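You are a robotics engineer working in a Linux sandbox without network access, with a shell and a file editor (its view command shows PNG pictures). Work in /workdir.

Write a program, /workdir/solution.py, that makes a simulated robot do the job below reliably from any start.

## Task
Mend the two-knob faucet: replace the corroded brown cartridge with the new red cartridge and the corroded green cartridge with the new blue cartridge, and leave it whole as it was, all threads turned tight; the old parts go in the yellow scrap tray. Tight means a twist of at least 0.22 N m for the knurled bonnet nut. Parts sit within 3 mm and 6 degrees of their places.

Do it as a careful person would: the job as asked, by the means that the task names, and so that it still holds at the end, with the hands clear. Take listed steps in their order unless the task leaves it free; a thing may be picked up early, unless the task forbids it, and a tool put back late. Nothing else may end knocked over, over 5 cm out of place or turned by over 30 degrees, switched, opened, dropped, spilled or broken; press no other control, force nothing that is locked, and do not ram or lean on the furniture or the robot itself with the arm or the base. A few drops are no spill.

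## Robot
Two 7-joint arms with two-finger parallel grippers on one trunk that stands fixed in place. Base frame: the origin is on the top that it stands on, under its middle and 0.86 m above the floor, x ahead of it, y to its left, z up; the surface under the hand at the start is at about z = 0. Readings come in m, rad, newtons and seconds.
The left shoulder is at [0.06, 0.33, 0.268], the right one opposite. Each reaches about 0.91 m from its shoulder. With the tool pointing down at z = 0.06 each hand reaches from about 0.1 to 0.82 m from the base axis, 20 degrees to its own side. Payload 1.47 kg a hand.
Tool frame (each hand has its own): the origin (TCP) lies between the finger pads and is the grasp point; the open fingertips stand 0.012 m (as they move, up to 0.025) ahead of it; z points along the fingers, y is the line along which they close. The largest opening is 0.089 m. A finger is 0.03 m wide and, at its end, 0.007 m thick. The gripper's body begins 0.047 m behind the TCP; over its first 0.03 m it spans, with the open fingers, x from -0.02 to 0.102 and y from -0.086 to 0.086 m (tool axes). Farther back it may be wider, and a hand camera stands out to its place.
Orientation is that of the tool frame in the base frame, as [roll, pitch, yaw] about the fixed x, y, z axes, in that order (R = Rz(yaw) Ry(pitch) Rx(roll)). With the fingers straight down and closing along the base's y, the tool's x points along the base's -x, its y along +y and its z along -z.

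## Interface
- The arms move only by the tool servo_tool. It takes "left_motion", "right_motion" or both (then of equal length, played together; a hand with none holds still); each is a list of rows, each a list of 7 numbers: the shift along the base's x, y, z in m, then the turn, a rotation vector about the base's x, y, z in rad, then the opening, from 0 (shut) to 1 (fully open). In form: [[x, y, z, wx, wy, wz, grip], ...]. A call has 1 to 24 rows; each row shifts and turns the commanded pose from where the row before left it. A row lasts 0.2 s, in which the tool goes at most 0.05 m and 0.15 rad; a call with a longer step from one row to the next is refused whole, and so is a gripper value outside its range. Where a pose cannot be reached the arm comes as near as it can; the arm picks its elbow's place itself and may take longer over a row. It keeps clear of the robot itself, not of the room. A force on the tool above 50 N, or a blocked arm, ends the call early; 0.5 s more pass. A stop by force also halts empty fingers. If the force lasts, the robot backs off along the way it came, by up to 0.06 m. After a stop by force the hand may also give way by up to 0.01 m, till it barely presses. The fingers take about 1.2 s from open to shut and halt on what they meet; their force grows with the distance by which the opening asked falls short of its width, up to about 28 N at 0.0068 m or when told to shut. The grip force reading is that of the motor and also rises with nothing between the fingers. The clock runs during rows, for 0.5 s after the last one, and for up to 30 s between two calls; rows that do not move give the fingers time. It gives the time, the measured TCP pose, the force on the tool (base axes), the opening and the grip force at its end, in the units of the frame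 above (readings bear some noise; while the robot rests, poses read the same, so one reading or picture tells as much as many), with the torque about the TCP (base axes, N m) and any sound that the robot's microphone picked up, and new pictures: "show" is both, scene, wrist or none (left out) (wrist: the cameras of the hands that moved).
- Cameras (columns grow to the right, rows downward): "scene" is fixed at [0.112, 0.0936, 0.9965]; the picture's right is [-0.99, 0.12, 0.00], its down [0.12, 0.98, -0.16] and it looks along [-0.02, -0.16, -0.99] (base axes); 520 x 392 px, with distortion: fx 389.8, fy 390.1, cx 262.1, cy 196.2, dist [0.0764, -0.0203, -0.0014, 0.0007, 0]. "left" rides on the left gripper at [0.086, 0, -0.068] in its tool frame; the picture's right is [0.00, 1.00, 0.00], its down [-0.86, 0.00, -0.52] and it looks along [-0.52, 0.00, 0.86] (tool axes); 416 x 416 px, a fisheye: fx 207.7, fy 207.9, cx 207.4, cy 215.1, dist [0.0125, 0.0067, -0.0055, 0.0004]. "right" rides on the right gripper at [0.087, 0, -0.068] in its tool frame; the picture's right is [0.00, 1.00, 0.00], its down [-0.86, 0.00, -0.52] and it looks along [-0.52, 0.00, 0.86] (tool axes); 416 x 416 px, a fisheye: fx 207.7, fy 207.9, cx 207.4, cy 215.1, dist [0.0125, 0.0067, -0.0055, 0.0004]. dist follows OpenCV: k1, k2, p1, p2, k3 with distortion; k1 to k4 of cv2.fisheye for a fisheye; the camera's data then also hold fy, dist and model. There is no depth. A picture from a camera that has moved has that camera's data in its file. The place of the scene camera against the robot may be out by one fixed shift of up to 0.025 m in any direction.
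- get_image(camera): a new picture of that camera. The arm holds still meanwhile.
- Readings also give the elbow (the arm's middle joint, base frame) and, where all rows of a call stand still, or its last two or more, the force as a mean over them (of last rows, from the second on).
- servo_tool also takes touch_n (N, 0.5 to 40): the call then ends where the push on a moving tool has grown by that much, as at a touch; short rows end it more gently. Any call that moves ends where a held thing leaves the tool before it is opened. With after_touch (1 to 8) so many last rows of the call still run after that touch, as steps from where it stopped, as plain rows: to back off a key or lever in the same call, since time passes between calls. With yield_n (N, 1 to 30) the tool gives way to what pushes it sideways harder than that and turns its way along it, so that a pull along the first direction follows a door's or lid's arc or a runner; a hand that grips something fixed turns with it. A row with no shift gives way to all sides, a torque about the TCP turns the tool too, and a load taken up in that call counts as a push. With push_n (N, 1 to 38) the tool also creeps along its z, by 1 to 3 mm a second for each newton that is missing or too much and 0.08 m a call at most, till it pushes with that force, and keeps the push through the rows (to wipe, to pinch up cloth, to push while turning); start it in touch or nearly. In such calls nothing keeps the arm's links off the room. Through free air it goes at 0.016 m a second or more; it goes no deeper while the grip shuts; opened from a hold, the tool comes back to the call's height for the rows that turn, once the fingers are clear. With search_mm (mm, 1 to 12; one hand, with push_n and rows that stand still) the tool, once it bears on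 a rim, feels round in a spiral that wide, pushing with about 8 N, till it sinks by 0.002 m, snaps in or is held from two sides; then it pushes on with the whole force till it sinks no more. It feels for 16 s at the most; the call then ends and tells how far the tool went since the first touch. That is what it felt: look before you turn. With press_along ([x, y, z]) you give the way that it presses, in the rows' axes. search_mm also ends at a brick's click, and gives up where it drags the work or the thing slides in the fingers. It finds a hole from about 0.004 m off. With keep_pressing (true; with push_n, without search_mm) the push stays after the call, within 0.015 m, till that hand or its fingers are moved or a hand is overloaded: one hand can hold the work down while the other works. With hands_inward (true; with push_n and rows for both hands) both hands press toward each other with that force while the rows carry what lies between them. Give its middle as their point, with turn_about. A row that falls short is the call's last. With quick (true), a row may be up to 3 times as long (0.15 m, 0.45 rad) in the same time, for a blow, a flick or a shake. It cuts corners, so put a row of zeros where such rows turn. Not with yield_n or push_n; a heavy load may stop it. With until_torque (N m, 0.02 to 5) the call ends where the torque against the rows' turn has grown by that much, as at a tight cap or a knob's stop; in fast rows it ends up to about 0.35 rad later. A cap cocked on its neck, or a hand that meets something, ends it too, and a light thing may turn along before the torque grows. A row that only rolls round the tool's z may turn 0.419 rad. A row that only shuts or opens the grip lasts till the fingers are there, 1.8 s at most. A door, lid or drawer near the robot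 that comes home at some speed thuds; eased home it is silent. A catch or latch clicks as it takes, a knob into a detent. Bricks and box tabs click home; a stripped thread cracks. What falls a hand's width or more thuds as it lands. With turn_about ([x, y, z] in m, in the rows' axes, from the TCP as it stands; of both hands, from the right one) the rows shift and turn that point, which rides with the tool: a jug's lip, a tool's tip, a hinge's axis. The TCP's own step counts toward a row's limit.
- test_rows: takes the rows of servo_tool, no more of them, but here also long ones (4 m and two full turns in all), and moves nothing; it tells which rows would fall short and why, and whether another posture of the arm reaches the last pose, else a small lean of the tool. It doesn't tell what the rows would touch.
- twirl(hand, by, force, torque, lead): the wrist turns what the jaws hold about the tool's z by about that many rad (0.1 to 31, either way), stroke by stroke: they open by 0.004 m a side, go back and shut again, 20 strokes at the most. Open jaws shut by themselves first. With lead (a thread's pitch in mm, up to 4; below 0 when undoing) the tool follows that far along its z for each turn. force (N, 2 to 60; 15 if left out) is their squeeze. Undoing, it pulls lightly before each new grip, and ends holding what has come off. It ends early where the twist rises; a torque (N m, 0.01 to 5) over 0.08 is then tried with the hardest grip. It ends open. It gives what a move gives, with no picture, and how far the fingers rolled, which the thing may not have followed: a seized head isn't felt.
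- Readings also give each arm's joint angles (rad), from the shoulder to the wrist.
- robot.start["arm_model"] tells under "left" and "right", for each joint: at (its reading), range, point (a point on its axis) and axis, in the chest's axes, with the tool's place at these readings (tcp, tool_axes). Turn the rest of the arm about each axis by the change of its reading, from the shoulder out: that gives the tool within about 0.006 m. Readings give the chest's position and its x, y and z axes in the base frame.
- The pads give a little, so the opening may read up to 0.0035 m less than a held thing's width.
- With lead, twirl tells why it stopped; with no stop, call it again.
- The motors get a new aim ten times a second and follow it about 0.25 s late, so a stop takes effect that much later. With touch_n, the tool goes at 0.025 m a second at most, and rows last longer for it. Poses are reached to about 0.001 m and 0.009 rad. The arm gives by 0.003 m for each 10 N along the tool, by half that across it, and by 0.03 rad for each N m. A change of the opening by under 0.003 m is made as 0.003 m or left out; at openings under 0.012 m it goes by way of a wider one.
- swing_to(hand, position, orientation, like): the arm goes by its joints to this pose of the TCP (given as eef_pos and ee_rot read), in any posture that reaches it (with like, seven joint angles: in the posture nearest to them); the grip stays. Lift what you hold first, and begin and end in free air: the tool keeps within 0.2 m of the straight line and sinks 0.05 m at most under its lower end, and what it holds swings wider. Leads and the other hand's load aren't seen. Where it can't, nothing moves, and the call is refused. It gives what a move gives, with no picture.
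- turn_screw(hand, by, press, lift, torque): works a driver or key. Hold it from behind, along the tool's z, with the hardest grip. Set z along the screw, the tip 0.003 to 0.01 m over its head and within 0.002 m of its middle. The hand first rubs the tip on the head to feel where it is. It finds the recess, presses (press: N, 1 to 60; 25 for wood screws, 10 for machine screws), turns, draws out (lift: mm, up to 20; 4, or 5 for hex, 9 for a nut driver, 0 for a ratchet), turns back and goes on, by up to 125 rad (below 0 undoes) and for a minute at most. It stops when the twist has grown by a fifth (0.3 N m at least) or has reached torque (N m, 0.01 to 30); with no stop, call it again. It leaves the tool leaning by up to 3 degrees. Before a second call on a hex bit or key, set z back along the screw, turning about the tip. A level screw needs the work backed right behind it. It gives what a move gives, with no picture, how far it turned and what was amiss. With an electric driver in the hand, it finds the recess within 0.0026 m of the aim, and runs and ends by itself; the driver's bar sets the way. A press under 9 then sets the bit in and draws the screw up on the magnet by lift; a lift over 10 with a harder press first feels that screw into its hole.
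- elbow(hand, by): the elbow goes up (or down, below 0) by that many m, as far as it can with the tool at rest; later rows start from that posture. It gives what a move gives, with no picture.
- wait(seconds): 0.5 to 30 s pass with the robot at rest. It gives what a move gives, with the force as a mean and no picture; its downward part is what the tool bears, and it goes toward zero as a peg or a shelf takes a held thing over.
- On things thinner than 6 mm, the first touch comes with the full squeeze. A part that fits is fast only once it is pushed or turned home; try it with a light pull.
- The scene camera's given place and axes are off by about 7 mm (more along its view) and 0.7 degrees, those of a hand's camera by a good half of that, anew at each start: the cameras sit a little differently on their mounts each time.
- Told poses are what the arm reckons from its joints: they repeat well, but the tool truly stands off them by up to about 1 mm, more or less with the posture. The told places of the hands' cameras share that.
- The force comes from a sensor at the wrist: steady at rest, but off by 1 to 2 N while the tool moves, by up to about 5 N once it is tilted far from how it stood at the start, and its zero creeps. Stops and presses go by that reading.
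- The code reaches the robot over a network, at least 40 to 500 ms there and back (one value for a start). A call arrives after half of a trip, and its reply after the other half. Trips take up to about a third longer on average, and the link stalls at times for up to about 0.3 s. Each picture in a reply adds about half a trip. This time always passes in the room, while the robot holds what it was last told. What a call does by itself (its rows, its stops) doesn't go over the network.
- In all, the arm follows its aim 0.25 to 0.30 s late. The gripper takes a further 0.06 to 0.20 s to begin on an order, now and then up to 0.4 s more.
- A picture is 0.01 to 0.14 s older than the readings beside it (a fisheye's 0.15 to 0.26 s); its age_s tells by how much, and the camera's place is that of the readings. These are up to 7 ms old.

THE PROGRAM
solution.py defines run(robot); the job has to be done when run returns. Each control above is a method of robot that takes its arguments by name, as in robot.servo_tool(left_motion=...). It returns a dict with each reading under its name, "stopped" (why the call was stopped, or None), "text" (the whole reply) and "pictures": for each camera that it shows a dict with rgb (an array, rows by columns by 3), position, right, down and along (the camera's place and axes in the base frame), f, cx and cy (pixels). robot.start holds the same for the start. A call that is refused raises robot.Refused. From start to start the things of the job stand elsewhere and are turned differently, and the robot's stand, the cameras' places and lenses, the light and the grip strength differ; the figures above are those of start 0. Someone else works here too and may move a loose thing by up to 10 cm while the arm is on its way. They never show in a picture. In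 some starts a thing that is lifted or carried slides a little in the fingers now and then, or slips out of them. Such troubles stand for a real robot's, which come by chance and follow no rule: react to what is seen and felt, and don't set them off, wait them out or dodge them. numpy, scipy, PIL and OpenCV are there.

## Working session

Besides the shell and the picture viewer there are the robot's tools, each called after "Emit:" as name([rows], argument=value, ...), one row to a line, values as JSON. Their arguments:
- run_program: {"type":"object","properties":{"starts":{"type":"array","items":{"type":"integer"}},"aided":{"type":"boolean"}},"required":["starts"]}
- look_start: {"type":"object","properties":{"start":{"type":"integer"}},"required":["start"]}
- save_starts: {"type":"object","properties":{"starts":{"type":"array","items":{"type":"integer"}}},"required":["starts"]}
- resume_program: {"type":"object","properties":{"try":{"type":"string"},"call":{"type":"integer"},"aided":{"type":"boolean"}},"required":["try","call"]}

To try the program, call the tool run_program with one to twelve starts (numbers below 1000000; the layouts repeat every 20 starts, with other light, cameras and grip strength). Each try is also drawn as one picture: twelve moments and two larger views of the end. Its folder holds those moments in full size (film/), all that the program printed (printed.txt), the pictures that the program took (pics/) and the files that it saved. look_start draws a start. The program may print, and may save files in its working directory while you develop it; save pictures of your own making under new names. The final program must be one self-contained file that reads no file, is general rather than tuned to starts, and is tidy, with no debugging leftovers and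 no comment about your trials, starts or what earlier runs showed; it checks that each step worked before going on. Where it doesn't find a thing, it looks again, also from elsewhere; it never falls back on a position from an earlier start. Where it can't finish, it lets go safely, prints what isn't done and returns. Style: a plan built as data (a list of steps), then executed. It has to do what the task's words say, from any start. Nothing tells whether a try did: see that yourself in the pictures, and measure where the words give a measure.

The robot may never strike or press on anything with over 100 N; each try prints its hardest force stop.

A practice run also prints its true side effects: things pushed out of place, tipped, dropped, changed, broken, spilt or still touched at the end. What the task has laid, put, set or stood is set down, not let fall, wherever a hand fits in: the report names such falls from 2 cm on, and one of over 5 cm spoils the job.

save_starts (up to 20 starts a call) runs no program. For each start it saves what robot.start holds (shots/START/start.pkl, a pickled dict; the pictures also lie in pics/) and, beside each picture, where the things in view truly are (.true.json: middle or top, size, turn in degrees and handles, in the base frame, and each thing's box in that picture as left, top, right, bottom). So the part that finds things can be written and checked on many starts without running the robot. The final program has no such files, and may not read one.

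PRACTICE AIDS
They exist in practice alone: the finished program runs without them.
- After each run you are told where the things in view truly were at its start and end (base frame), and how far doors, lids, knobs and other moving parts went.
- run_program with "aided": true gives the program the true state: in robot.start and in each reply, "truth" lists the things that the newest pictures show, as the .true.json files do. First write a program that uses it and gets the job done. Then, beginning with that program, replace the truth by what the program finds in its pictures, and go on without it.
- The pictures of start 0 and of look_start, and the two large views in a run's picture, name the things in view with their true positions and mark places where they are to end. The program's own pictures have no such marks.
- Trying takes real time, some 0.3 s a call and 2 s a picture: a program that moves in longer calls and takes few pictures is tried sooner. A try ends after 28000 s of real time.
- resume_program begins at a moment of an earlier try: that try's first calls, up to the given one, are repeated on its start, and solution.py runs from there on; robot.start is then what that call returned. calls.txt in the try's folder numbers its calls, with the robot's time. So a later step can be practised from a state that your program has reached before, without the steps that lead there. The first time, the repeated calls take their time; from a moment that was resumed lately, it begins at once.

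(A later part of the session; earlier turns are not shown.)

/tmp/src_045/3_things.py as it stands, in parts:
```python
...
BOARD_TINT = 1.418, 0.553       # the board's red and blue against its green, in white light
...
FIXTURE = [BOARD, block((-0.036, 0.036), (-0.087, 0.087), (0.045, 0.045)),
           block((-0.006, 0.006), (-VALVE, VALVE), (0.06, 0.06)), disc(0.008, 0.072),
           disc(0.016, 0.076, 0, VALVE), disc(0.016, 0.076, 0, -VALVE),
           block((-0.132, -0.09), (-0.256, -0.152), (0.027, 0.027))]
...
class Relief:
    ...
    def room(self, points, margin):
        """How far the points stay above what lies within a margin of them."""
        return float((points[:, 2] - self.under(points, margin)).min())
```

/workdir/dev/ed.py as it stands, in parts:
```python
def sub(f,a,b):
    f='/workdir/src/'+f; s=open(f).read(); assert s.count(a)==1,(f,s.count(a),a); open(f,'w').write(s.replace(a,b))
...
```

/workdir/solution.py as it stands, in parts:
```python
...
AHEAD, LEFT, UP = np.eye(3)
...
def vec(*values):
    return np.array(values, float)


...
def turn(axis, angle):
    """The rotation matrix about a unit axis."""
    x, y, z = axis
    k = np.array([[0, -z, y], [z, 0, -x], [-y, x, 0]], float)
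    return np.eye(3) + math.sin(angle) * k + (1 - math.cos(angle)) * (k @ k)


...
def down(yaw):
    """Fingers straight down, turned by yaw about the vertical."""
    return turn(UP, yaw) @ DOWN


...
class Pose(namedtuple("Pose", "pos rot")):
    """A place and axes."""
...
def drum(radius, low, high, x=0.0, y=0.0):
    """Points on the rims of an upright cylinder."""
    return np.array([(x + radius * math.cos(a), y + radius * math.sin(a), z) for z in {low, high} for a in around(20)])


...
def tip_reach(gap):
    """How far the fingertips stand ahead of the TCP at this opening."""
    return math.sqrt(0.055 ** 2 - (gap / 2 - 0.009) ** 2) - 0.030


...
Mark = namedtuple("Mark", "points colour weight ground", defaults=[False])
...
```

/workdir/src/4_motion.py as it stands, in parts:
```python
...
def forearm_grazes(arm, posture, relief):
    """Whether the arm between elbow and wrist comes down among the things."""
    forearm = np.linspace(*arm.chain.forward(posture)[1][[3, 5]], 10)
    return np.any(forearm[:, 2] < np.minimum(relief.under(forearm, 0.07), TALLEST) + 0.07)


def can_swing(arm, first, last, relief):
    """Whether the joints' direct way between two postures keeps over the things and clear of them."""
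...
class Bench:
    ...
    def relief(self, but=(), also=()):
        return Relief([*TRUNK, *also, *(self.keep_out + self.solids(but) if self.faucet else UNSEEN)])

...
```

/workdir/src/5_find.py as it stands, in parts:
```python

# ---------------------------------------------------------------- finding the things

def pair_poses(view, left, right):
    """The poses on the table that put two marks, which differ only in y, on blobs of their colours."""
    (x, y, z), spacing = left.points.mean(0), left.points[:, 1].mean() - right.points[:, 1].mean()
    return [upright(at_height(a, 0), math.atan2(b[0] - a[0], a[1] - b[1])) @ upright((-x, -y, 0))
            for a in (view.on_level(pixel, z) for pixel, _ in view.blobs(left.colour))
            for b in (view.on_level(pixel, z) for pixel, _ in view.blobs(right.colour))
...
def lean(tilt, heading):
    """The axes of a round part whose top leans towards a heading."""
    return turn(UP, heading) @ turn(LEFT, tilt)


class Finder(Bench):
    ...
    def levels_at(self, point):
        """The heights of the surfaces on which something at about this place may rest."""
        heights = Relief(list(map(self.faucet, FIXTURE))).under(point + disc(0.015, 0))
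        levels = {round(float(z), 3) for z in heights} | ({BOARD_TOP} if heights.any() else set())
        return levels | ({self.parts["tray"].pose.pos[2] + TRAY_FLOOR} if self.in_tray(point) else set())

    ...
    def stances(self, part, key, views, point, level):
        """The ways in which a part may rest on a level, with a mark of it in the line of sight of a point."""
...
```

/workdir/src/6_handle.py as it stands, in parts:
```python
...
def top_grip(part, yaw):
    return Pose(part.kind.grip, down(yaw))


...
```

```bash
cd /workdir && cat src/7_job.py; sed -n 1,62p src/2_view.py; cat dev/layer.py
```

```text
# ---------------------------------------------------------------- the work on the faucet

STROKE = 5.2            # rad that the wrist turns a nut with one grip
LEAD = 0.00024          # m that a nut moves for each rad
TIGHT = 0.36            # N m at the wrist, well over the 0.22 that are asked


class Plumber(Handler):
    """The steps of the job; each can be begun again from whatever state a failed attempt has left."""

    def take_hold(self, part, hands=None):
        """Grip a part on its seat; give the hand."""
        arm, pose, _ = self.reach(self.grips(part, hands), HOVER, part.kind.opening, but=self.fitted(part))
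        self.lower_around(arm, part, pose)
        self.shut_on(arm, part)
        return arm

    def fitted(self, part):
        """A part, with those on its valve that lie between the fingers when it is gripped."""
        return [part] + [other for other in self.parts.values()
                         if other.side == part.side and other.place == "seat" and other.kind.name == "cartridge"]

    def hold_board(self, arm):
        """Poise a hand over its own side of the faucet: over the knob, or else astride the bare stem."""
        on_knob = self.parts["red knob" if arm.sign > 0 else "blue knob"].place == "seat"
        rot = self.faucet.rot @ turn(AHEAD, -arm.sign * 0.45) @ down(-arm.sign * math.pi / 2)
        spot = self.faucet((0, arm.sign * VALVE, 0.122) if on_knob else (0, arm.sign * (VALVE + 0.004), 0.089))
        pose = Pose(spot - rot @ (0.015, 0, 0.025), rot)
        self.rest(self.other(arm))
        arm.prepare_jaws(0.0 if on_knob else 0.022)
        if not self.travel(arm, pose.raised(0.035), [pose]):
            raise NoWay("no hand finds a way to hold the faucet down")
        arm.trim()
        arm.move(pose.raised(0.006), touch_n=5)

    def pull_off(self, part):
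        """Pull a knob or a stuck cartridge off while the other hand holds the faucet down."""
        self.sight_faucet()
        arm = self.arms[part.side > 0]
        helper, grip = self.other(arm), top_grip(part, -arm.sign * math.pi / 2)
        self.hold_board(helper)
        arm.prepare_jaws(part.kind.opening)
        if not self.travel(arm, (part.pose @ grip).raised(HOVER), [part.pose @ grip]):
            raise NoWay(f"no hand finds a way to the {part.name}")
        self.lower_around(arm, part, part.pose @ grip)
        try:
            if not helper.rise(-0.025, touch_n=3)["stopped"]:
                raise Trouble("the helping hand did not find the faucet")
            helper.bear_down(14)
            self.shut_on(arm, part)
            self.hold(arm, part)
            self.draw(arm, 42)
        finally:
            helper.path([helper.pose.raised(0.04), Pose(helper.pos + (0, helper.sign * 0.15, 0.1), helper.aim.rot)])

    def draw(self, arm, most):
        """Draw the held part straight up off its seat, with no more than this force."""
        part, seated = arm.load, arm.pos[2]
        arm.slide(0.048, most)
        if arm.gap > 0.005 and (arm.pos[2] < seated + 0.044 or arm.force[2] < -6):
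            arm.slide(seated - arm.pos[2], 20)
            self.leave_seated(arm)
            raise Stuck(f"the {part.name} does not come off")
        self.check_load(arm)

    def lift_cover(self, cover):
        arm = self.take_hold(cover)
        self.hold(arm, cover)
        self.lift(arm, 0.08, step=0.012)

    def unscrew(self, nut):
        """Undo a nut stroke by stroke, till a light tug shows that it is free, and lift it over the stem."""
        self.sight_faucet()
        arm = self.take_hold(nut)
        for stroke in range(8):
            self.regrip(arm, nut, 1, min(stroke * STROKE * LEAD, 0.005))
            arm.roll(STROKE, 1.4 * STROKE * LEAD)
            undone = arm.pos[2]
            arm.slide(0.012, 4)
            if arm.pos[2] > undone + 0.01 and arm.force[2] > -4:
                nut.pose = upright(at_height(arm.pos, arm.pos[2] - nut.kind.grip[2]))
                self.hold(arm, nut)
                return self.lift(arm, 0.05, step=0.012)
        raise Trouble(f"the {nut.name} does not come off")

    def regrip(self, arm, nut, way, height):
        """Open, wind the wrist back for a stroke in this direction, and grip the nut at a height above its seat."""
        pos = self.seat(nut)(nut.kind.grip) + (height - 0.0015) * UP
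        arm.jaws(nut.kind.opening)
        arm.move(Pose(pos, levelled(arm.aim.rot)))
        arm.wind_back(way)
        arm.trim()
        self.shut_on(arm, nut)

    def pull_cartridge(self, cartridge, hands=None):
        """Draw a cartridge out; call on the other hand if the faucet would rise with it."""
        self.sight_faucet()
        arm = self.take_hold(cartridge, hands)
        self.hold(arm, cartridge)
        try:
            self.draw(arm, 13)
        except Stuck:
            self.pull_off(cartridge)

    def take_off(self, part):
        """Take a part off the faucet and stand it aside."""
        if part.place == "seat":
            {"knob": self.pull_off, "cover": self.lift_cover, "nut": self.unscrew,
             "cartridge": self.pull_cartridge}[part.kind.name](part)
        self.park(part)

    def scrapped(self):
        """The parts that are in the tray."""
        return [part for part in self.parts.values() if part.place == "bench" and part.kind.name != "tray"
                and self.in_tray(part.pose(part.points.mean(0)))]

    def tray_places(self):
        """The poses in which a cartridge can stand in the tray; those that are taken have an infinite cost."""
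        tray, taken = self.parts["tray"], [part.pose(part.points.mean(0)) for part in self.scrapped()]
        spots = [tray.pose((x, y, TRAY_FLOOR)) for x in (-0.012, 0.012) for y in (-0.027, 0.027)]
        return [(upright(spot, yaw), sum(math.inf for other in taken if apart(spot, other) < 0.035))
                for spot in spots for yaw in around(12)]

    def scrap(self, old):
        """Draw an old cartridge out and stand it in the tray."""
        tray = self.parts["tray"]
        self.park(tray)
        hands = self.hands_for(old, self.tray_places(), but=[tray])
        if old.place == "seat":
            self.pull_cartridge(old, hands)
        else:
            self.park(old)
            if old in self.scrapped():
                return
            self.stand_up(old)
            self.fetch(old, hands)
        arm, contents = self.holder_of(old), self.scrapped()
        pose = tray.pose.inverse() @ self.carry(arm, self.tray_places(), 0.08, but=[tray])
        if not self.confirm(arm, tray):
            for part in (tray, *contents):
                self.locate(part)
            pose = tray.pose.inverse() @ self.carry(arm, self.tray_places(), 0.08, but=[tray])
        self.set_down(arm, tray.pose @ pose)
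        if not self.confirm(arm, old):
            self.locate(old)
        if old not in self.scrapped():
            raise Trouble(f"the {old.name} is not in the tray")

    def bring(self, part, yaws, hover):
        """Fetch a loose part and hold it over its seat; give the hand and its pose once the part is down."""
        self.stand_up(part)
        self.sight_faucet()
        places = [(self.seat(part) @ upright((0, 0, 0), yaw), cost) for yaw, cost in yaws]
        arm = self.fetch(part, self.hands_for(part, places, but=self.fitted(part)))
        return arm, self.carry(arm, places, hover, but=self.fitted(part))

    def feel_in(self, arm, pose, within, slack=0.0):
        """Lower the held part, feeling for the way in, till it is within this much of its seat, or nearly."""
        arm.trim()
        arm.move(pose.raised(-0.004), touch_n=2.5)
        for _ in range(2):
            self.check_load(arm)
            if arm.pos[2] > pose.pos[2] + within:
                arm.stay(3, push_n=8, search_mm=3)
        self.check_load(arm)
        if arm.pos[2] > pose.pos[2] + within + slack:
            raise Trouble(f"the {arm.load.name} does not go onto its seat")

    def leave_seated(self, arm):
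        arm.load.pose = self.seat(arm.load)
        self.let_go(arm, "seat")

    def touch_top(self, part, arms):
        """Touch a seated part's top with shut fingers; give the hand, and its pose if the part sat home."""
        top = self.seat(part)((0, 0, part.height + tip_reach(0)))
        options = [Option(arm, Pose(top, down(yaw))) for arm in arms for yaw in around(12)]
        arm, pose, _ = self.reach(options, 0.03, 0.0, but=[part])
        arm.trim()
        if not arm.move(pose.raised(-0.008), touch_n=3)["stopped"]:
            raise Trouble(f"the top of the {part.name} is not felt")
        return arm, pose

    def gauge(self, knob):
        """Let the hand on a knob's side feel, on the knob's top, how high its fingertips truly are."""
        arm, pose = self.touch_top(knob, [self.arms[knob.side > 0]])
        if abs(arm.pos[2] - pose.pos[2]) > 0.007:
            raise Trouble(f"the {knob.name} is not as high as it should be")
        arm.sag += arm.pos[2] - pose.pos[2]
        arm.aim = arm.pose
        arm.rise(0.04)

    def press(self, part):
        """Press on a seated part's top; give how far it then stands proud, and what was heard."""
        arm, pose = self.touch_top(part, self.arms)
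        heard = arm.slide(-0.02, 35)
        proud = arm.pos[2] - pose.pos[2]
        arm.move(pose.raised(0.04))
        return proud, heard

    def insert(self, new):
        """Put a new cartridge into its valve and press it home."""
        if new.place != "seat":
            arm, pose = self.bring(new, [(yaw, 0) for yaw in around(12)], 0.04)
            self.feel_in(arm, pose, 0.023)
            arm.slide(pose.pos[2] - 0.002 - arm.pos[2], 28, axis=pose.pos)
            self.leave_seated(arm)
        if abs(self.press(new)[0]) > 0.0025:
            self.take_off(new)
            raise Trouble(f"the {new.name} does not sit home")

    def screw_on(self, nut):
        """Set a nut on its thread, run it down and turn it tight.

        A nut on its head looks much like an upright one, so one that takes no thread is turned over.
        """
        self.take_off(nut)
        arm, pose = self.bring(nut, [(yaw, 0) for yaw in around(12)], 0.062)
        arm.wind_back(-1)
        pose = Pose(self.seat(nut).pos - arm.aim.rot @ arm.load_pose.pos, arm.aim.rot)
        arm.move(Pose(at_height(pose.pos, arm.aim.pos[2]), pose.rot))
        self.feel_in(arm, pose, 0.006, slack=0.012)
        arm.load, nut.place, nut.pose = None, "seat", self.seat(nut)
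        for stroke in range(7):
            if stroke or arm.sign * arm.joints[6] < 2.5:
                self.regrip(arm, nut, -1, max(0.004 - stroke * STROKE * LEAD, 0))
            if "torque" in (arm.roll(-STROKE, until_torque=0.15, push_n=3)["stopped"] or ""):
                break
        if stroke < 2:
            raise Trouble(f"the {nut.name} jams before it is down")
        twist = self.tighten(arm, nut)
        arm.jaws(nut.kind.opening)
        arm.rise(0.06, step=0.02)
        if twist < 0.1:
            self.take_off(nut)
            nut.pose = nut.pose @ Pose(nut.height * UP, turn(AHEAD, math.pi))
        if twist < 0.3:
            raise Trouble(f"the {nut.name} does not get tight")

    def tighten(self, arm, nut):
        """Turn a run-down nut in small steps; give the greatest twist that it took."""
        self.regrip(arm, nut, -1, -0.001)
        twist = 0.0
        for _ in range(40):
            arm.roll(-0.03)
            twist = max(twist, arm.torque[2])
            if twist >= TIGHT:
                break
        return twist

    def fit_cover(self, cover):
        """Lower the cover over the stems, and centre it in its play."""
        self.take_off(cover)
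        arm, pose = self.bring(cover, [(0, 0)], 0.082)
        self.feel_in(arm, pose, 0.003)
        arm.move(Pose(at_height(pose.pos, arm.pos[2] + 0.0005), pose.rot), touch_n=4)
        self.leave_seated(arm)

    def fit_knob(self, knob):
        """Set a knob on its stem and press it till it snaps on."""
        if knob.place != "seat":
            arm, pose = self.bring(knob, [(yaw, 4 * abs(yaw)) for yaw in around(24)], 0.036)
            self.feel_in(arm, pose, 0.012)
            self.leave_seated(arm)
        proud, heard = self.press(knob)
        if abs(proud) > 0.0025 or not ("snap" in heard or self.is_fast(knob)):
            self.take_off(knob)
            raise Trouble(f"the {knob.name} does not snap on")

    def is_fast(self, knob):
        """Try a seated knob with a light pull."""
        arm = self.take_hold(knob)
        before = arm.force[2]
        arm.rise(0.002)
        pull = before - arm.force[2]
        arm.rise(-0.002)
        arm.jaws(knob.kind.opening)
        arm.rise(HOVER, step=0.02)
        return pull > 2

    def withdraw(self):
        """Put down what a hand still holds, and take the hands away."""
        for arm in self.arms:
            if arm.load:
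                self.park(arm.load)
        for arm in self.arms:
            self.rest(arm)


PLAN = [
    ("survey",), ("gauge", "blue knob"), ("gauge", "red knob"),
    ("stand_up", "red cartridge"), ("stand_up", "blue cartridge"),
    ("take_off", "blue knob"), ("take_off", "red knob"), ("take_off", "cover"),
    ("take_off", "red nut"), ("scrap", "brown cartridge"), ("insert", "red cartridge"), ("screw_on", "red nut"),
    ("take_off", "blue nut"), ("scrap", "green cartridge"), ("insert", "blue cartridge"), ("screw_on", "blue nut"),
    ("fit_cover", "cover"), ("fit_knob", "red knob"), ("fit_knob", "blue knob"),
    ("sight_faucet",), ("withdraw",),
]
ATTEMPTS = 7


def attempt(plumber, action, *names):
    """Do one step, backing off and beginning it again after trouble; tell whether it got done."""
    for _ in range(ATTEMPTS):
        try:
            getattr(plumber, action)(*(plumber.parts[name] for name in names))
            return True
        except (Trouble, plumber.robot.Refused) as trouble:
            print(f"{action} {' '.join(names)}: {trouble}")
            with suppress(Trouble, plumber.robot.Refused):
                plumber.back_off()
                if isinstance(trouble, Bump):
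                    plumber.look_round()
    return False


def run(robot):
    plumber = Plumber(robot)
    for done, step in enumerate(PLAN):
        if not attempt(plumber, *step):
            attempt(plumber, "withdraw")
            print("Not done:", "; ".join(" ".join(step) for step in PLAN[done:]))
            return
    print("The faucet is mended.")


# ---------------------------------------------------------------- pictures

def ramp(value, middle, width):
    return np.clip((value - middle) / width, -1, 1)


# From -1 (not at all) to 1 (fully), given red, green and blue as shares of the brightest of them,
# and the pixel's brightness as a share of that of its surroundings.
COLOURS = {
    "red": lambda r, g, b, lit: ramp(r - g - abs(g - b), 0.3, 0.2),
    "blue": lambda r, g, b, lit: ramp(b - np.maximum(r, g), 0.17, 0.2),
    "white": lambda r, g, b, lit: ramp(np.minimum(np.minimum(r, g), b), 0.62, 0.15).clip(-0.4),
    "stem": lambda r, g, b, lit: np.minimum(ramp(b, 0.3, -0.1), ramp(g, 0.4, 0.1)).clip(-0.4),
    "brass": lambda r, g, b, lit: np.maximum(ramp(b + 0.6 * (1 - r), 0.23, -0.07), ramp(g - b, 0.42, 0.08)),
    "yellow": lambda r, g, b, lit: np.minimum(ramp(g - b, 0.44, 0.1), ramp(g - r, -0.35, 0.06)),
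    "green": lambda r, g, b, lit: np.minimum(ramp(g - r, 0.03, 0.12), ramp(g - b, 0.14, 0.08)).clip(-0.5),
    "brown": lambda r, g, b, lit: np.minimum(ramp(r - 2 * g + b, 0.06, 0.04), ramp(g - b, 0.09, 0.05)).clip(-0.5),
    "chrome": lambda r, g, b, lit: ramp(np.ptp([r, g, b], axis=0), 0.3, -0.09).clip(-0.3),
    "metal": lambda r, g, b, lit: ramp(np.ptp([r, g, b], axis=0), 0.315, -0.09),
    "dark": lambda r, g, b, lit: ramp(lit, 0.55, -0.25),
}

# A convex piece of a thing: it shows its colour (weight above 0), only hides what is behind it (0),
# or is a border in which the colour must not go on (below 0). A ground lies behind all the other pieces.
Mark = namedtuple("Mark", "points colour weight ground", defaults=[False])


class View:
    """A picture from a hand's fisheye camera, whose mounting error is given in the tool's axes."""

    def __init__(self, picture, tool, error=np.zeros(6), gains=np.ones(3)):
        self.picture, self.tool, self.gains = picture, tool, gains
        self.focal, self.middle = vec(picture["f"], picture["fy"]), vec(picture["cx"], picture["cy"])
        self.bend = [*picture["dist"][::-1], 1]
        self.origin = np.array(picture["position"]) + tool @ error[:3]
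        self.axes = np.array([picture["right"], picture["down"], picture["along"]]) @ spun(tool @ error[3:]).T
        self.size = np.array(picture["rgb"].shape[1::-1])
        self.maps = {}

    def project(self, points):
        """The pixels of points."""
        local = (points - self.origin) @ self.axes.T
        off = np.hypot(local[..., 0], local[..., 1]) + 1e-9
        angle = np.minimum(np.arctan2(off, local[..., 2]), 1.5)
        return local[..., :2] * (angle * np.polyval(self.bend, angle ** 2) / off)[..., None] * self.focal + self.middle

    def on_level(self, pixel, z):
        """The point at this height, or the points at these heights, that a pixel shows."""
        plane = (pixel - self.middle) / self.focal
        off = angle = np.linalg.norm(plane) + 1e-9
        for _ in range(5):
            angle = off / np.polyval(self.bend, angle ** 2)
        ray = vec(*(plane / off * math.sin(angle)), math.cos(angle)) @ self.axes
        return self.origin + np.multiply.outer(z - self.origin[2], ray / min(ray[2], -0.05))

    def shows(self, points):
        """Whether points lie in the clear part of the picture, ahead of the fingers."""
        pixels = self.project(points)
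        return (np.linalg.norm(pixels - self.middle, axis=-1) < 195) & (pixels[..., 1] < self.middle[1] + 80)



# ================================================================ practice layer
import pickle, time, traceback, functools, os, sys
np.set_printoptions(precision=4, suppress=True, linewidth=250, legacy='1.25')
LOG = open('log.txt', 'a', buffering=1)
def log(*a): print(*a, file=LOG)
DEPTH = [0]; NCALL = [0]; NVIEW = [0]; TRUTH = {}; B = [None]
TN = {'cover': 'chrome spout cover', 'tray': 'yellow scrap tray', 'red knob': 'red faucet knob', 'blue knob': 'blue faucet knob',
      'red nut': 'knurled bonnet nut', 'blue nut': 'knurled bonnet nut', 'red cartridge': 'new red cartridge', 'blue cartridge': 'new blue cartridge',
      'brown cartridge': 'corroded brown cartridge', 'green cartridge': 'corroded green cartridge'}
MID = {'cover': (-0.034, 0, 0.052), 'tray': (0, 0, 0.011), 'knob': (0, 0, 0.016), 'nut': (0, 0, 0.0085), 'cartridge': (0, 0, 0.03)}
def ind(): return '  ' * DEPTH[0]
def true_of(part, near):
    c = [t for t in B[0].readings.get('truth') or [] if t['name'] == TN[part.name]]
    return min(c, key=lambda t: np.linalg.norm(vec(*t['centre']) - near)) if c else None
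def err(part, pose):
    if pose is None: return 'no pose'
    m = pose(MID[part.kind.name]); t = true_of(part, m)
    s = '%s tilt %.0f' % (np.round(m, 3), math.degrees(pose.tilt))
    return s + (' ERR %s ttilt %s tyaw %s' % (np.round((m - t['centre']) * 1000, 1), t.get('tilt'), t.get('yaw')) if t else '')
class Spy:
    def __init__(self, robot): self.r = robot; self.start = robot.start; self.Refused = robot.Refused
    def __getattr__(self, name):
        def f(**k):
            try: reply = getattr(self.r, name)(**k)
            except self.r.Refused as e:
                log(ind(), 'REFUSED', name, e); raise
            NCALL[0] += 1
            if name == 'test_rows':
                if 'fall short' in reply['text']: log(ind(), '  test:', reply['text'][:200].replace('\n', ' '))
            elif name not in ('wait', 'get_image'):
                h = 'left' if 'left_motion' in k or k.get('hand') == 'left' else 'right'
                rows = np.array(k.get(h + '_motion', [[0] * 7]))
                extra = [x for x in reply['text'].split('\n') if not x.startswith(('left_', 'right_', 'chest', 'time', 'stopped', 'taken', 'stops so', 'hardest press', 'left joints', 'right joints'))]
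                st = (reply['stopped'] or '').replace('the force on the tool changed by as much as was asked', 'TOUCH').split('; the commanded')[0]
                if QUIET[0] is not None:
                    F = reply[h + '_wrist_force']; o = 'left' if h == 'right' else 'right'; G = reply[o + '_wrist_force']
                    QUIET[0].append('%.0f:%.0f/%.0f%s%s' % (reply[h + '_eef_pos'][2] * 1000, F[2], math.hypot(*F[:2]), '(%.0f)' % G[2] if reply[o + '_eef_pos'][2] < 0.16 else '', '!' + st[17:110] + str(extra)[:60] if st or extra else ''))
                else: log(ind(), '#%d' % NCALL[0], h[0], 't%.0f' % reply['time'], name if name != 'servo_tool' else '', len(rows), {a: b for a, b in k.items() if 'motion' not in a and a not in ('like', 'position', 'orientation', 'hand')} or '',
                    np.array(reply[h + '_eef_pos']), 'j' + ' '.join('%.1f' % j for j in reply[h + '_joint angles']) if name == 'swing_to' or len(rows) > 4 else 'j7 %.2f' % reply[h + '_joint angles'][6], 'OFF %.2f' % np.abs(np.array(k['like']) - reply[h + '_joint angles']).max() if name == 'swing_to' else '', 'F', reply[h + '_wrist_force'], 'Tz', reply[h + '_ft_torque'][2], 'g', reply[h + '_finger_gap'], st[:150], str(extra)[:200] if extra else '')
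            return reply
        return f
def trace(cls, name, after=None):
    inner = getattr(cls, name)
    @functools.wraps(inner)
    def outer(self, *a, **k):
        desc = ' '.join(x.name if isinstance(x, Part) else x.side if isinstance(x, Arm) else x if isinstance(x, str) else '' for x in a)
        log(ind() + '>', name, desc, 'cpu%.0f' % time.process_time()); DEPTH[0] += 1
        try: out = inner(self, *a, **k)
        except Trouble as e:
            log(ind(), 'TROUBLE', e); raise
        finally: DEPTH[0] -= 1
        if after: log(ind() + '<', name, after(self, out, *a))
        return out
    setattr(cls, name, outer)
def ferr(b, *_):
    t = [t for t in b.readings.get('truth') or [] if t['name'] == 'faucet body']
    return '%s yaw %.3f' % (b.faucet.pos, rotvec(b.faucet.rot)[2]) + (' ERR %s tyaw %s' % (np.round((b.faucet.pos - t[0]['centre'])[:2] * 1000, 1), t[0]['yaw']) if t else '')
LAST = [None]
_view = Arm.view
def view(self):
    v = _view(self); NVIEW[0] += 1; LAST[0] = v
    pickle.dump({'pic': v.picture, 'rot': v.tool, 'pos': self.pos, 'side': self.side, 'err': self.camera_error, 'gains': self.camera_gains, 'gap': self.gap,
                 'truth': self.readings.get('truth'), 'faucet': B[0].faucet and tuple(B[0].faucet),
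                 'parts': {n: (p.place, p.pose and tuple(p.pose)) for n, p in B[0].parts.items()}}, open('v%03d.pkl' % NVIEW[0], 'wb'))
    log(ind(), 'view', NVIEW[0], ('HELD ' + self.load.name + ' ' + err(self.load, self.pose @ self.load_pose)) if self.load else '')
    return v
Arm.view = view
for n in ('survey', 'stand_up', 'take_off', 'scrap', 'insert', 'screw_on', 'fit_cover', 'fit_knob', 'withdraw', 'draw', 'pull_off', 'take_up', 'pick', 'park', 'set_down', 'take_hold', 'hold_board',
          'lower_around', 'bring', 'feel_in', 'regrip', 'back_off', 'rest'):
    if n != 'rest': trace(Plumber, n)
for n in ('tighten', 'is_fast'): trace(Plumber, n, lambda b, out, *a: out)
trace(Plumber, 'press', lambda b, out, *a: (round(out[0], 4), 'snap' in out[1]))
trace(Plumber, 'sight_faucet', ferr)
trace(Plumber, 'gauge', lambda b, out, *a: [round(x.sag, 4) for x in b.arms])
trace(Plumber, 'calibrate', lambda b, out, arm, views: '%s cam %s gains %s' % (ferr(b), np.round(arm.camera_error * 1000, 1), np.round(arm.camera_gains, 2)))
trace(Plumber, 'locate', lambda b, out, part: err(part, part.pose))
trace(Plumber, 'ranked', lambda b, out, part, views: [('%.2f' % b.rating(part, views, p), err(part, p)) for p in out])
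trace(Plumber, 'confirm', lambda b, out, arm, part: (out, 'q %.2f' % LAST[0].quality(part.kind.marks, part.pose), err(part, part.pose)))
_travel = Bench.travel
def travel(self, arm, goal, then=()):
    n = NCALL[0]; ok = _travel(self, arm, goal, then)
    if not ok and NCALL[0] > n: log(ind(), 'noway', arm.side, goal.pos, 'wrist', goal((0, 0, -0.25)), 'x', np.round(goal.rot[:, 0], 1))
    return ok
Bench.travel = travel
_glide = Bench.glide
def glide(self, arm, *a):
    if not arm.load: log(ind(), 'GLIDE', arm.side, arm.pos, '->', a[0].pos)
    return _glide(self, arm, *a)
Bench.glide = glide
_feel = Plumber.feel_in
def feel_in(self, arm, pose, within, **k):
    arm.view(); t = [t for t in self.readings.get('truth') or [] if t['name'] == 'faucet body']
    log(ind(), 'FAUCET', ferr(self)); return _feel(self, arm, pose, within, **k)
Plumber.feel_in = feel_in
_slide = Arm.slide
QUIET = [None]
def slide(self, by, most, axis=None):
    QUIET[0] = []; z = self.pos
    try: return _slide(self, by, most, axis)
    finally:
        q, QUIET[0] = QUIET[0], None
        log(ind(), '#%d' % NCALL[0], self.side[0], 'SLIDE', round(by, 4), most, z, '->', self.pos, 'g', self.gap, ' '.join(q))
Arm.slide = slide
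def save_state(b, index):
    pickle.dump({'index': index, 'calls': NCALL[0], 'faucet': b.faucet and tuple(b.faucet), 'keep_out': b.keep_out, 'model': b.readings['arm_model'],
                 'parts': {n: (p.place, p.pose and tuple(p.pose)) for n, p in b.parts.items()},
                 'without': [(v.picture, v.tool, v.gains, v.origin, v.axes) for v in b.parts['cover'].views_without] if index == 1 else None,
                 'arms': [dict(aim=tuple(a.aim), asked_gap=a.asked_gap, camera_error=a.camera_error, camera_gains=a.camera_gains, resting=a.resting, sag=a.sag) for a in b.arms]},
                open('state%02d.pkl' % index, 'wb'))
_attempt = attempt
def attempt(plumber, *step):
    B[0] = plumber
    if step in FULL_PLAN: save_state(plumber, FULL_PLAN.index(step))
    log('=====', step, 'calls', NCALL[0], 't', plumber.readings['time'], 'real', time.strftime('%H:%M:%S'))
    return _attempt(plumber, *step)
FULL_PLAN = list(PLAN)
_run = run
def run(robot):
    global PLAN
    spy = Spy(robot)
    if globals().get('RESUME'):
        st = pickle.load(open(RESUME, 'rb')); spy.start = dict(robot.start, arm_model=st['model']); NCALL[0] = st['calls']
        PLAN = PLAN[st['index'] + globals().get('SHIFT', 0):]; init = Plumber.__init__
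        def again(b, r):
            init(b, r); b.faucet, b.keep_out = Pose(*st['faucet']), st['keep_out']
            s1 = pickle.load(open(RESUME[:-6] + '01.pkl', 'rb')); W = []
            for pic, tool, g, o, ax in s1.get('without') or []:
                W.append(View(pic, tool, gains=g)); W[-1].origin, W[-1].axes = o, ax; b.unlabelled(W[-1])
            for p in b.parts.values():
                if p.place == 'seat': p.views_without = W
            for n, (place, pose) in st['parts'].items(): b.parts[n].place, b.parts[n].pose = place.replace('tray', 'bench') if place else None, pose and Pose(*pose)
            for a, d in zip(b.arms, st['arms']): a.__dict__.update(d); a.aim = Pose(*a.aim)
        Plumber.__init__ = again
    if globals().get('STEPS'): PLAN = STEPS
    if globals().get('UNTIL'): PLAN = [s for s in PLAN if FULL_PLAN.index(s) < UNTIL]
    try: _run(spy)
    except Exception:
        traceback.print_exc(); traceback.print_exc(file=LOG)
    log('END', time.strftime('%H:%M:%S'))
```

```bash
cd /workdir && cp -r src /tmp/src_050 && awk 'length > 120 {print FILENAME": "FNR": "length": "$0}' src/*.py; cat dev/ed.py; cat dev/L; cat dev/S; python3 -c "import pyflakes" ; python3 -c "import vulture"
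```

```text
src/3_things.py: 33: 125:         marks = [Mark(np.vstack([collar, drum(0.0103, 0.019, 0.027)]), colour, 1), Mark(drum(0.0103, 0, 0.005), colour, 0.5),
src/4_motion.py: 21: 121:         if points[:, 2].min() < floor or relief.room(points, margin) < margin / 2 or forearm_grazes(arm, joints, relief):
src/4_motion.py: 36: 126:         if all(later is not None and can_swing(arm, earlier, later, relief) for earlier, later in zip(way, [*way[1:], last])):
src/4_motion.py: 73: 124:         return [*map(self.faucet, FIXTURE), *(part.pose(solid) for part in self.parts.values() for solid in part.kind.solids
src/4_motion.py: 138: 125:         """Rise over the things, go by the joints to the plain posture over a pose, and come down to it, if there is room."""
src/5_find.py: 90: 126:         arm.camera_error, arm.camera_gains = x[:6], vec(BOARD_TINT[0] / np.median(r / g), 1, BOARD_TINT[1] / np.median(b / g))
src/5_find.py: 169: 122:         stances = [Pose(0.0275 * math.sin(tilt) * UP, lean(-tilt, yaw)) for yaw in around(48) for tilt in (0, 0.36, 0.72)]
src/5_find.py: 190: 127:                     stances = [pose for level in self.levels_at(point) for pose in self.stances(part, key, near, point, level)]
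src/5_find.py: 268: 125:         for x, y in ((0.33, -0.06), (0.33, 0.1), (0.26, -0.2), (0.26, 0), (0.26, 0.2), (0.38, 0), (0.33, -0.3), (0.33, 0.3)):
src/6_handle.py: 47: 121:             grips = [(part.pose @ Pose(part.kind.grip, turn(LEFT, slant) @ down(yaw)), 8 * bool(slant and not part.lies))
src/6_handle.py: 67: 123:             poses = [Pose(tips + tip_reach(part.height) * UP, down(part.heading + side * math.pi / 2)) for side in (1, -1)]
src/6_handle.py: 69: 126:             poses = [part.pose @ top_grip(part, yaw) for yaw in around(12) if part.kind.name == "cartridge" and not part.lies]
def sub(f,a,b):
    f='/workdir/src/'+f; s=open(f).read(); assert s.count(a)==1,(f,s.count(a),a); open(f,'w').write(s.replace(a,b))
def between(f,a,b,new):
    f='/workdir/src/'+f; s=open(f).read(); assert s.count(a)==1,(f,s.count(a),a); i=s.index(a); j=s.index(b,i+1) if b else len(s); open(f,'w').write(s[:i]+new+s[j:])
#!/bin/bash
# L run [from-pattern]: compact log
sed -n "/${2:-.}/,\$p" /workdir/runs/$1/log.txt | sed -e 's/ cpu[0-9]*$//; s/\[ /[/g; s/ \]/]/g; s/\([^ ]\)  */\1 /g; s/stopped in row [0-9]* ([a-z]* hand): //; s/ttilt/tt/; s/tyaw/ty/; s/would fall short/FS/; s/the arm would meet the robot.s body/BODY/; s/no clear posture reaches the last pose from here/noposture/' | cut -c1-${W:-200}
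#!/bin/bash
# S run [from-pattern]: only the outline of a log
W=${W:-170} /workdir/dev/L "$1" "$2" | grep -E "=====|TROUBLE|< (locate|confirm|ranked|tighten|press|sight)|> (take_up|set_down|feel_in|back_off|unscrew|draw)|TOUCH|HELD|REFUSED" | grep -v "< sight"Traceback (most recent call last):
  File "<string>", line 1, in <module>
    import pyflakes
ModuleNotFoundError: No module named 'pyflakes'
Traceback (most recent call last):
  File "<string>", line 1, in <module>
    import vulture
ModuleNotFoundError: No module named 'vulture'
```

```bash
cd /workdir && cat > /tmp/e1.py <<'EOF'
exec(open('/workdir/dev/ed.py').read())
sub('3_things.py','''        marks = [Mark(np.vstack([collar, drum(0.0103, 0.019, 0.027)]), colour, 1), Mark(drum(0.0103, 0, 0.005), colour, 0.5),
                 Mark(drum(0.0103, 0.007, 0.018), "white", 0.4), Mark(stem, "stem", 0.3)]''',
'''        marks = [Mark(np.vstack([collar, drum(0.0103, 0.019, 0.027)]), colour, 1),
                 Mark(drum(0.0103, 0, 0.005), colour, 0.5), Mark(drum(0.0103, 0.007, 0.018), "white", 0.4),
                 Mark(stem, "stem", 0.3)]''')
sub('4_motion.py','''        if points[:, 2].min() < floor or relief.room(points, margin) < margin / 2 or forearm_grazes(arm, joints, relief):
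''','''        if (points[:, 2].min() < floor or relief.room(points, margin) < margin / 2
                or forearm_grazes(arm, joints, relief)):
''')
sub('4_motion.py','''        if all(later is not None and can_swing(arm, earlier, later, relief) for earlier, later in zip(way, [*way[1:], last])):
            return [*way[1:], last]
''','''        way.append(last)
        if all(later is not None and can_swing(arm, earlier, later, relief) for earlier, later in zip(way, way[1:])):
            return way[1:]
''')
sub('4_motion.py','''        return [*map(self.faucet, FIXTURE), *(part.pose(solid) for part in self.parts.values() for solid in part.kind.solids
                                              if part.place in ("seat", "bench") and part not in but)]
''','''        known = [part for part in self.parts.values() if part.place in ("seat", "bench") and part not in but]
        return [*map(self.faucet, FIXTURE), *(part.pose(solid) for part in known for solid in part.kind.solids)]
''')
sub('4_motion.py','''"""Rise over the things, go by the joints to the plain posture over a pose, and come down to it, if there is room."""''',
'''"""Rise over the things, go by the joints to the plain posture over a pose, and come down, if there is room."""''')
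sub('5_find.py','''        arm.camera_error, arm.camera_gains = x[:6], vec(BOARD_TINT[0] / np.median(r / g), 1, BOARD_TINT[1] / np.median(b / g))
''','''        arm.camera_error = x[:6]
        arm.camera_gains = vec(BOARD_TINT[0] / np.median(r / g), 1, BOARD_TINT[1] / np.median(b / g))
''')
sub('5_find.py','''        stances = [Pose(0.0275 * math.sin(tilt) * UP, lean(-tilt, yaw)) for yaw in around(48) for tilt in (0, 0.36, 0.72)]
''','''        stances = [Pose(0.0275 * math.sin(tilt) * UP, lean(-tilt, yaw))
                   for yaw in around(48) for tilt in (0, 0.36, 0.72)]
''')
sub('5_find.py','''                    stances = [pose for level in self.levels_at(point) for pose in self.stances(part, key, near, point, level)]
''','''                    stances = [pose for level in self.levels_at(point)
                               for pose in self.stances(part, key, near, point, level)]
''')
sub('5_find.py','''        for x, y in ((0.33, -0.06), (0.33, 0.1), (0.26, -0.2), (0.26, 0), (0.26, 0.2), (0.38, 0), (0.33, -0.3), (0.33, 0.3)):
''','''        for x, y in LOOKOUTS:
''')
sub('5_find.py','''# ---------------------------------------------------------------- finding the things

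''','''# ---------------------------------------------------------------- finding the things

# Places over the bench from which the faucet is looked for.
LOOKOUTS = (0.33, -0.06), (0.33, 0.1), (0.26, -0.2), (0.26, 0), (0.26, 0.2), (0.38, 0), (0.33, -0.3), (0.33, 0.3)


''')
sub('6_handle.py','''            grips = [(part.pose @ Pose(part.kind.grip, turn(LEFT, slant) @ down(yaw)), 8 * bool(slant and not part.lies))
                     for slant in ((0, 0.35, 0.7, -0.35) if part.place == "bench" else (0,)) for yaw in (0, math.pi)]
''','''            slants, cost = (0, 0.35, 0.7, -0.35) if part.place == "bench" else (0,), 8 * (not part.lies)
            grips = [(part.pose @ Pose(part.kind.grip, turn(LEFT, slant) @ down(yaw)), cost * bool(slant))
                     for slant in slants for yaw in (0, math.pi)]
''')
sub('6_handle.py','''            poses = [Pose(tips + tip_reach(part.height) * UP, down(part.heading + side * math.pi / 2)) for side in (1, -1)]
        else:
            poses = [part.pose @ top_grip(part, yaw) for yaw in around(12) if part.kind.name == "cartridge" and not part.lies]
''','''            poses = [Pose(tips + tip_reach(part.height) * UP, down(part.heading + side * math.pi / 2))
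                     for side in (1, -1)]
        else:
            poses = [part.pose @ top_grip(part, yaw) for yaw in around(12)
                     if part.kind.name == "cartridge" and not part.lies]
''')
EOF
python3 /tmp/e1.py && dev/build.sh final && awk 'length > 120' solution.py; python3 - <<'EOF'
import ast,re
src=open('/workdir/solution.py').read()
t=ast.parse(src)
names=set()
for n in ast.walk(t):
    if isinstance(n,(ast.FunctionDef,ast.ClassDef)): names.add(n.name)
    elif isinstance(n,ast.Name) and isinstance(n.ctx,ast.Store): names.add(n.id)
    elif isinstance(n,ast.Attribute) and isinstance(n.ctx,ast.Store): names.add(n.attr)
    elif isinstance(n,ast.alias): names.add(n.asname or n.name)
    elif isinstance(n,ast.arg): names.add(n.arg)
for n in sorted(names):
    if len(re.findall(r'\b'+re.escape(n)+r'\b',src))<2: print('unused',n)
# unused args / locals per function
for f in ast.walk(t):
    if isinstance(f,ast.FunctionDef):
        loads={n.id for n in ast.walk(f) if isinstance(n,ast.Name) and isinstance(n.ctx,ast.Load)}
        st={n.id for n in ast.walk(f) if isinstance(n,ast.Name) and isinstance(n.ctx,ast.Store)}|{a.arg for a in f.args.args}
        u=st-loads-{'_','self'}
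        if u: print(f.name,u)
EOF
dev/build.sh
```

```text
1847 solution.py
unused __call__
unused __matmul__
1988 solution.py
```

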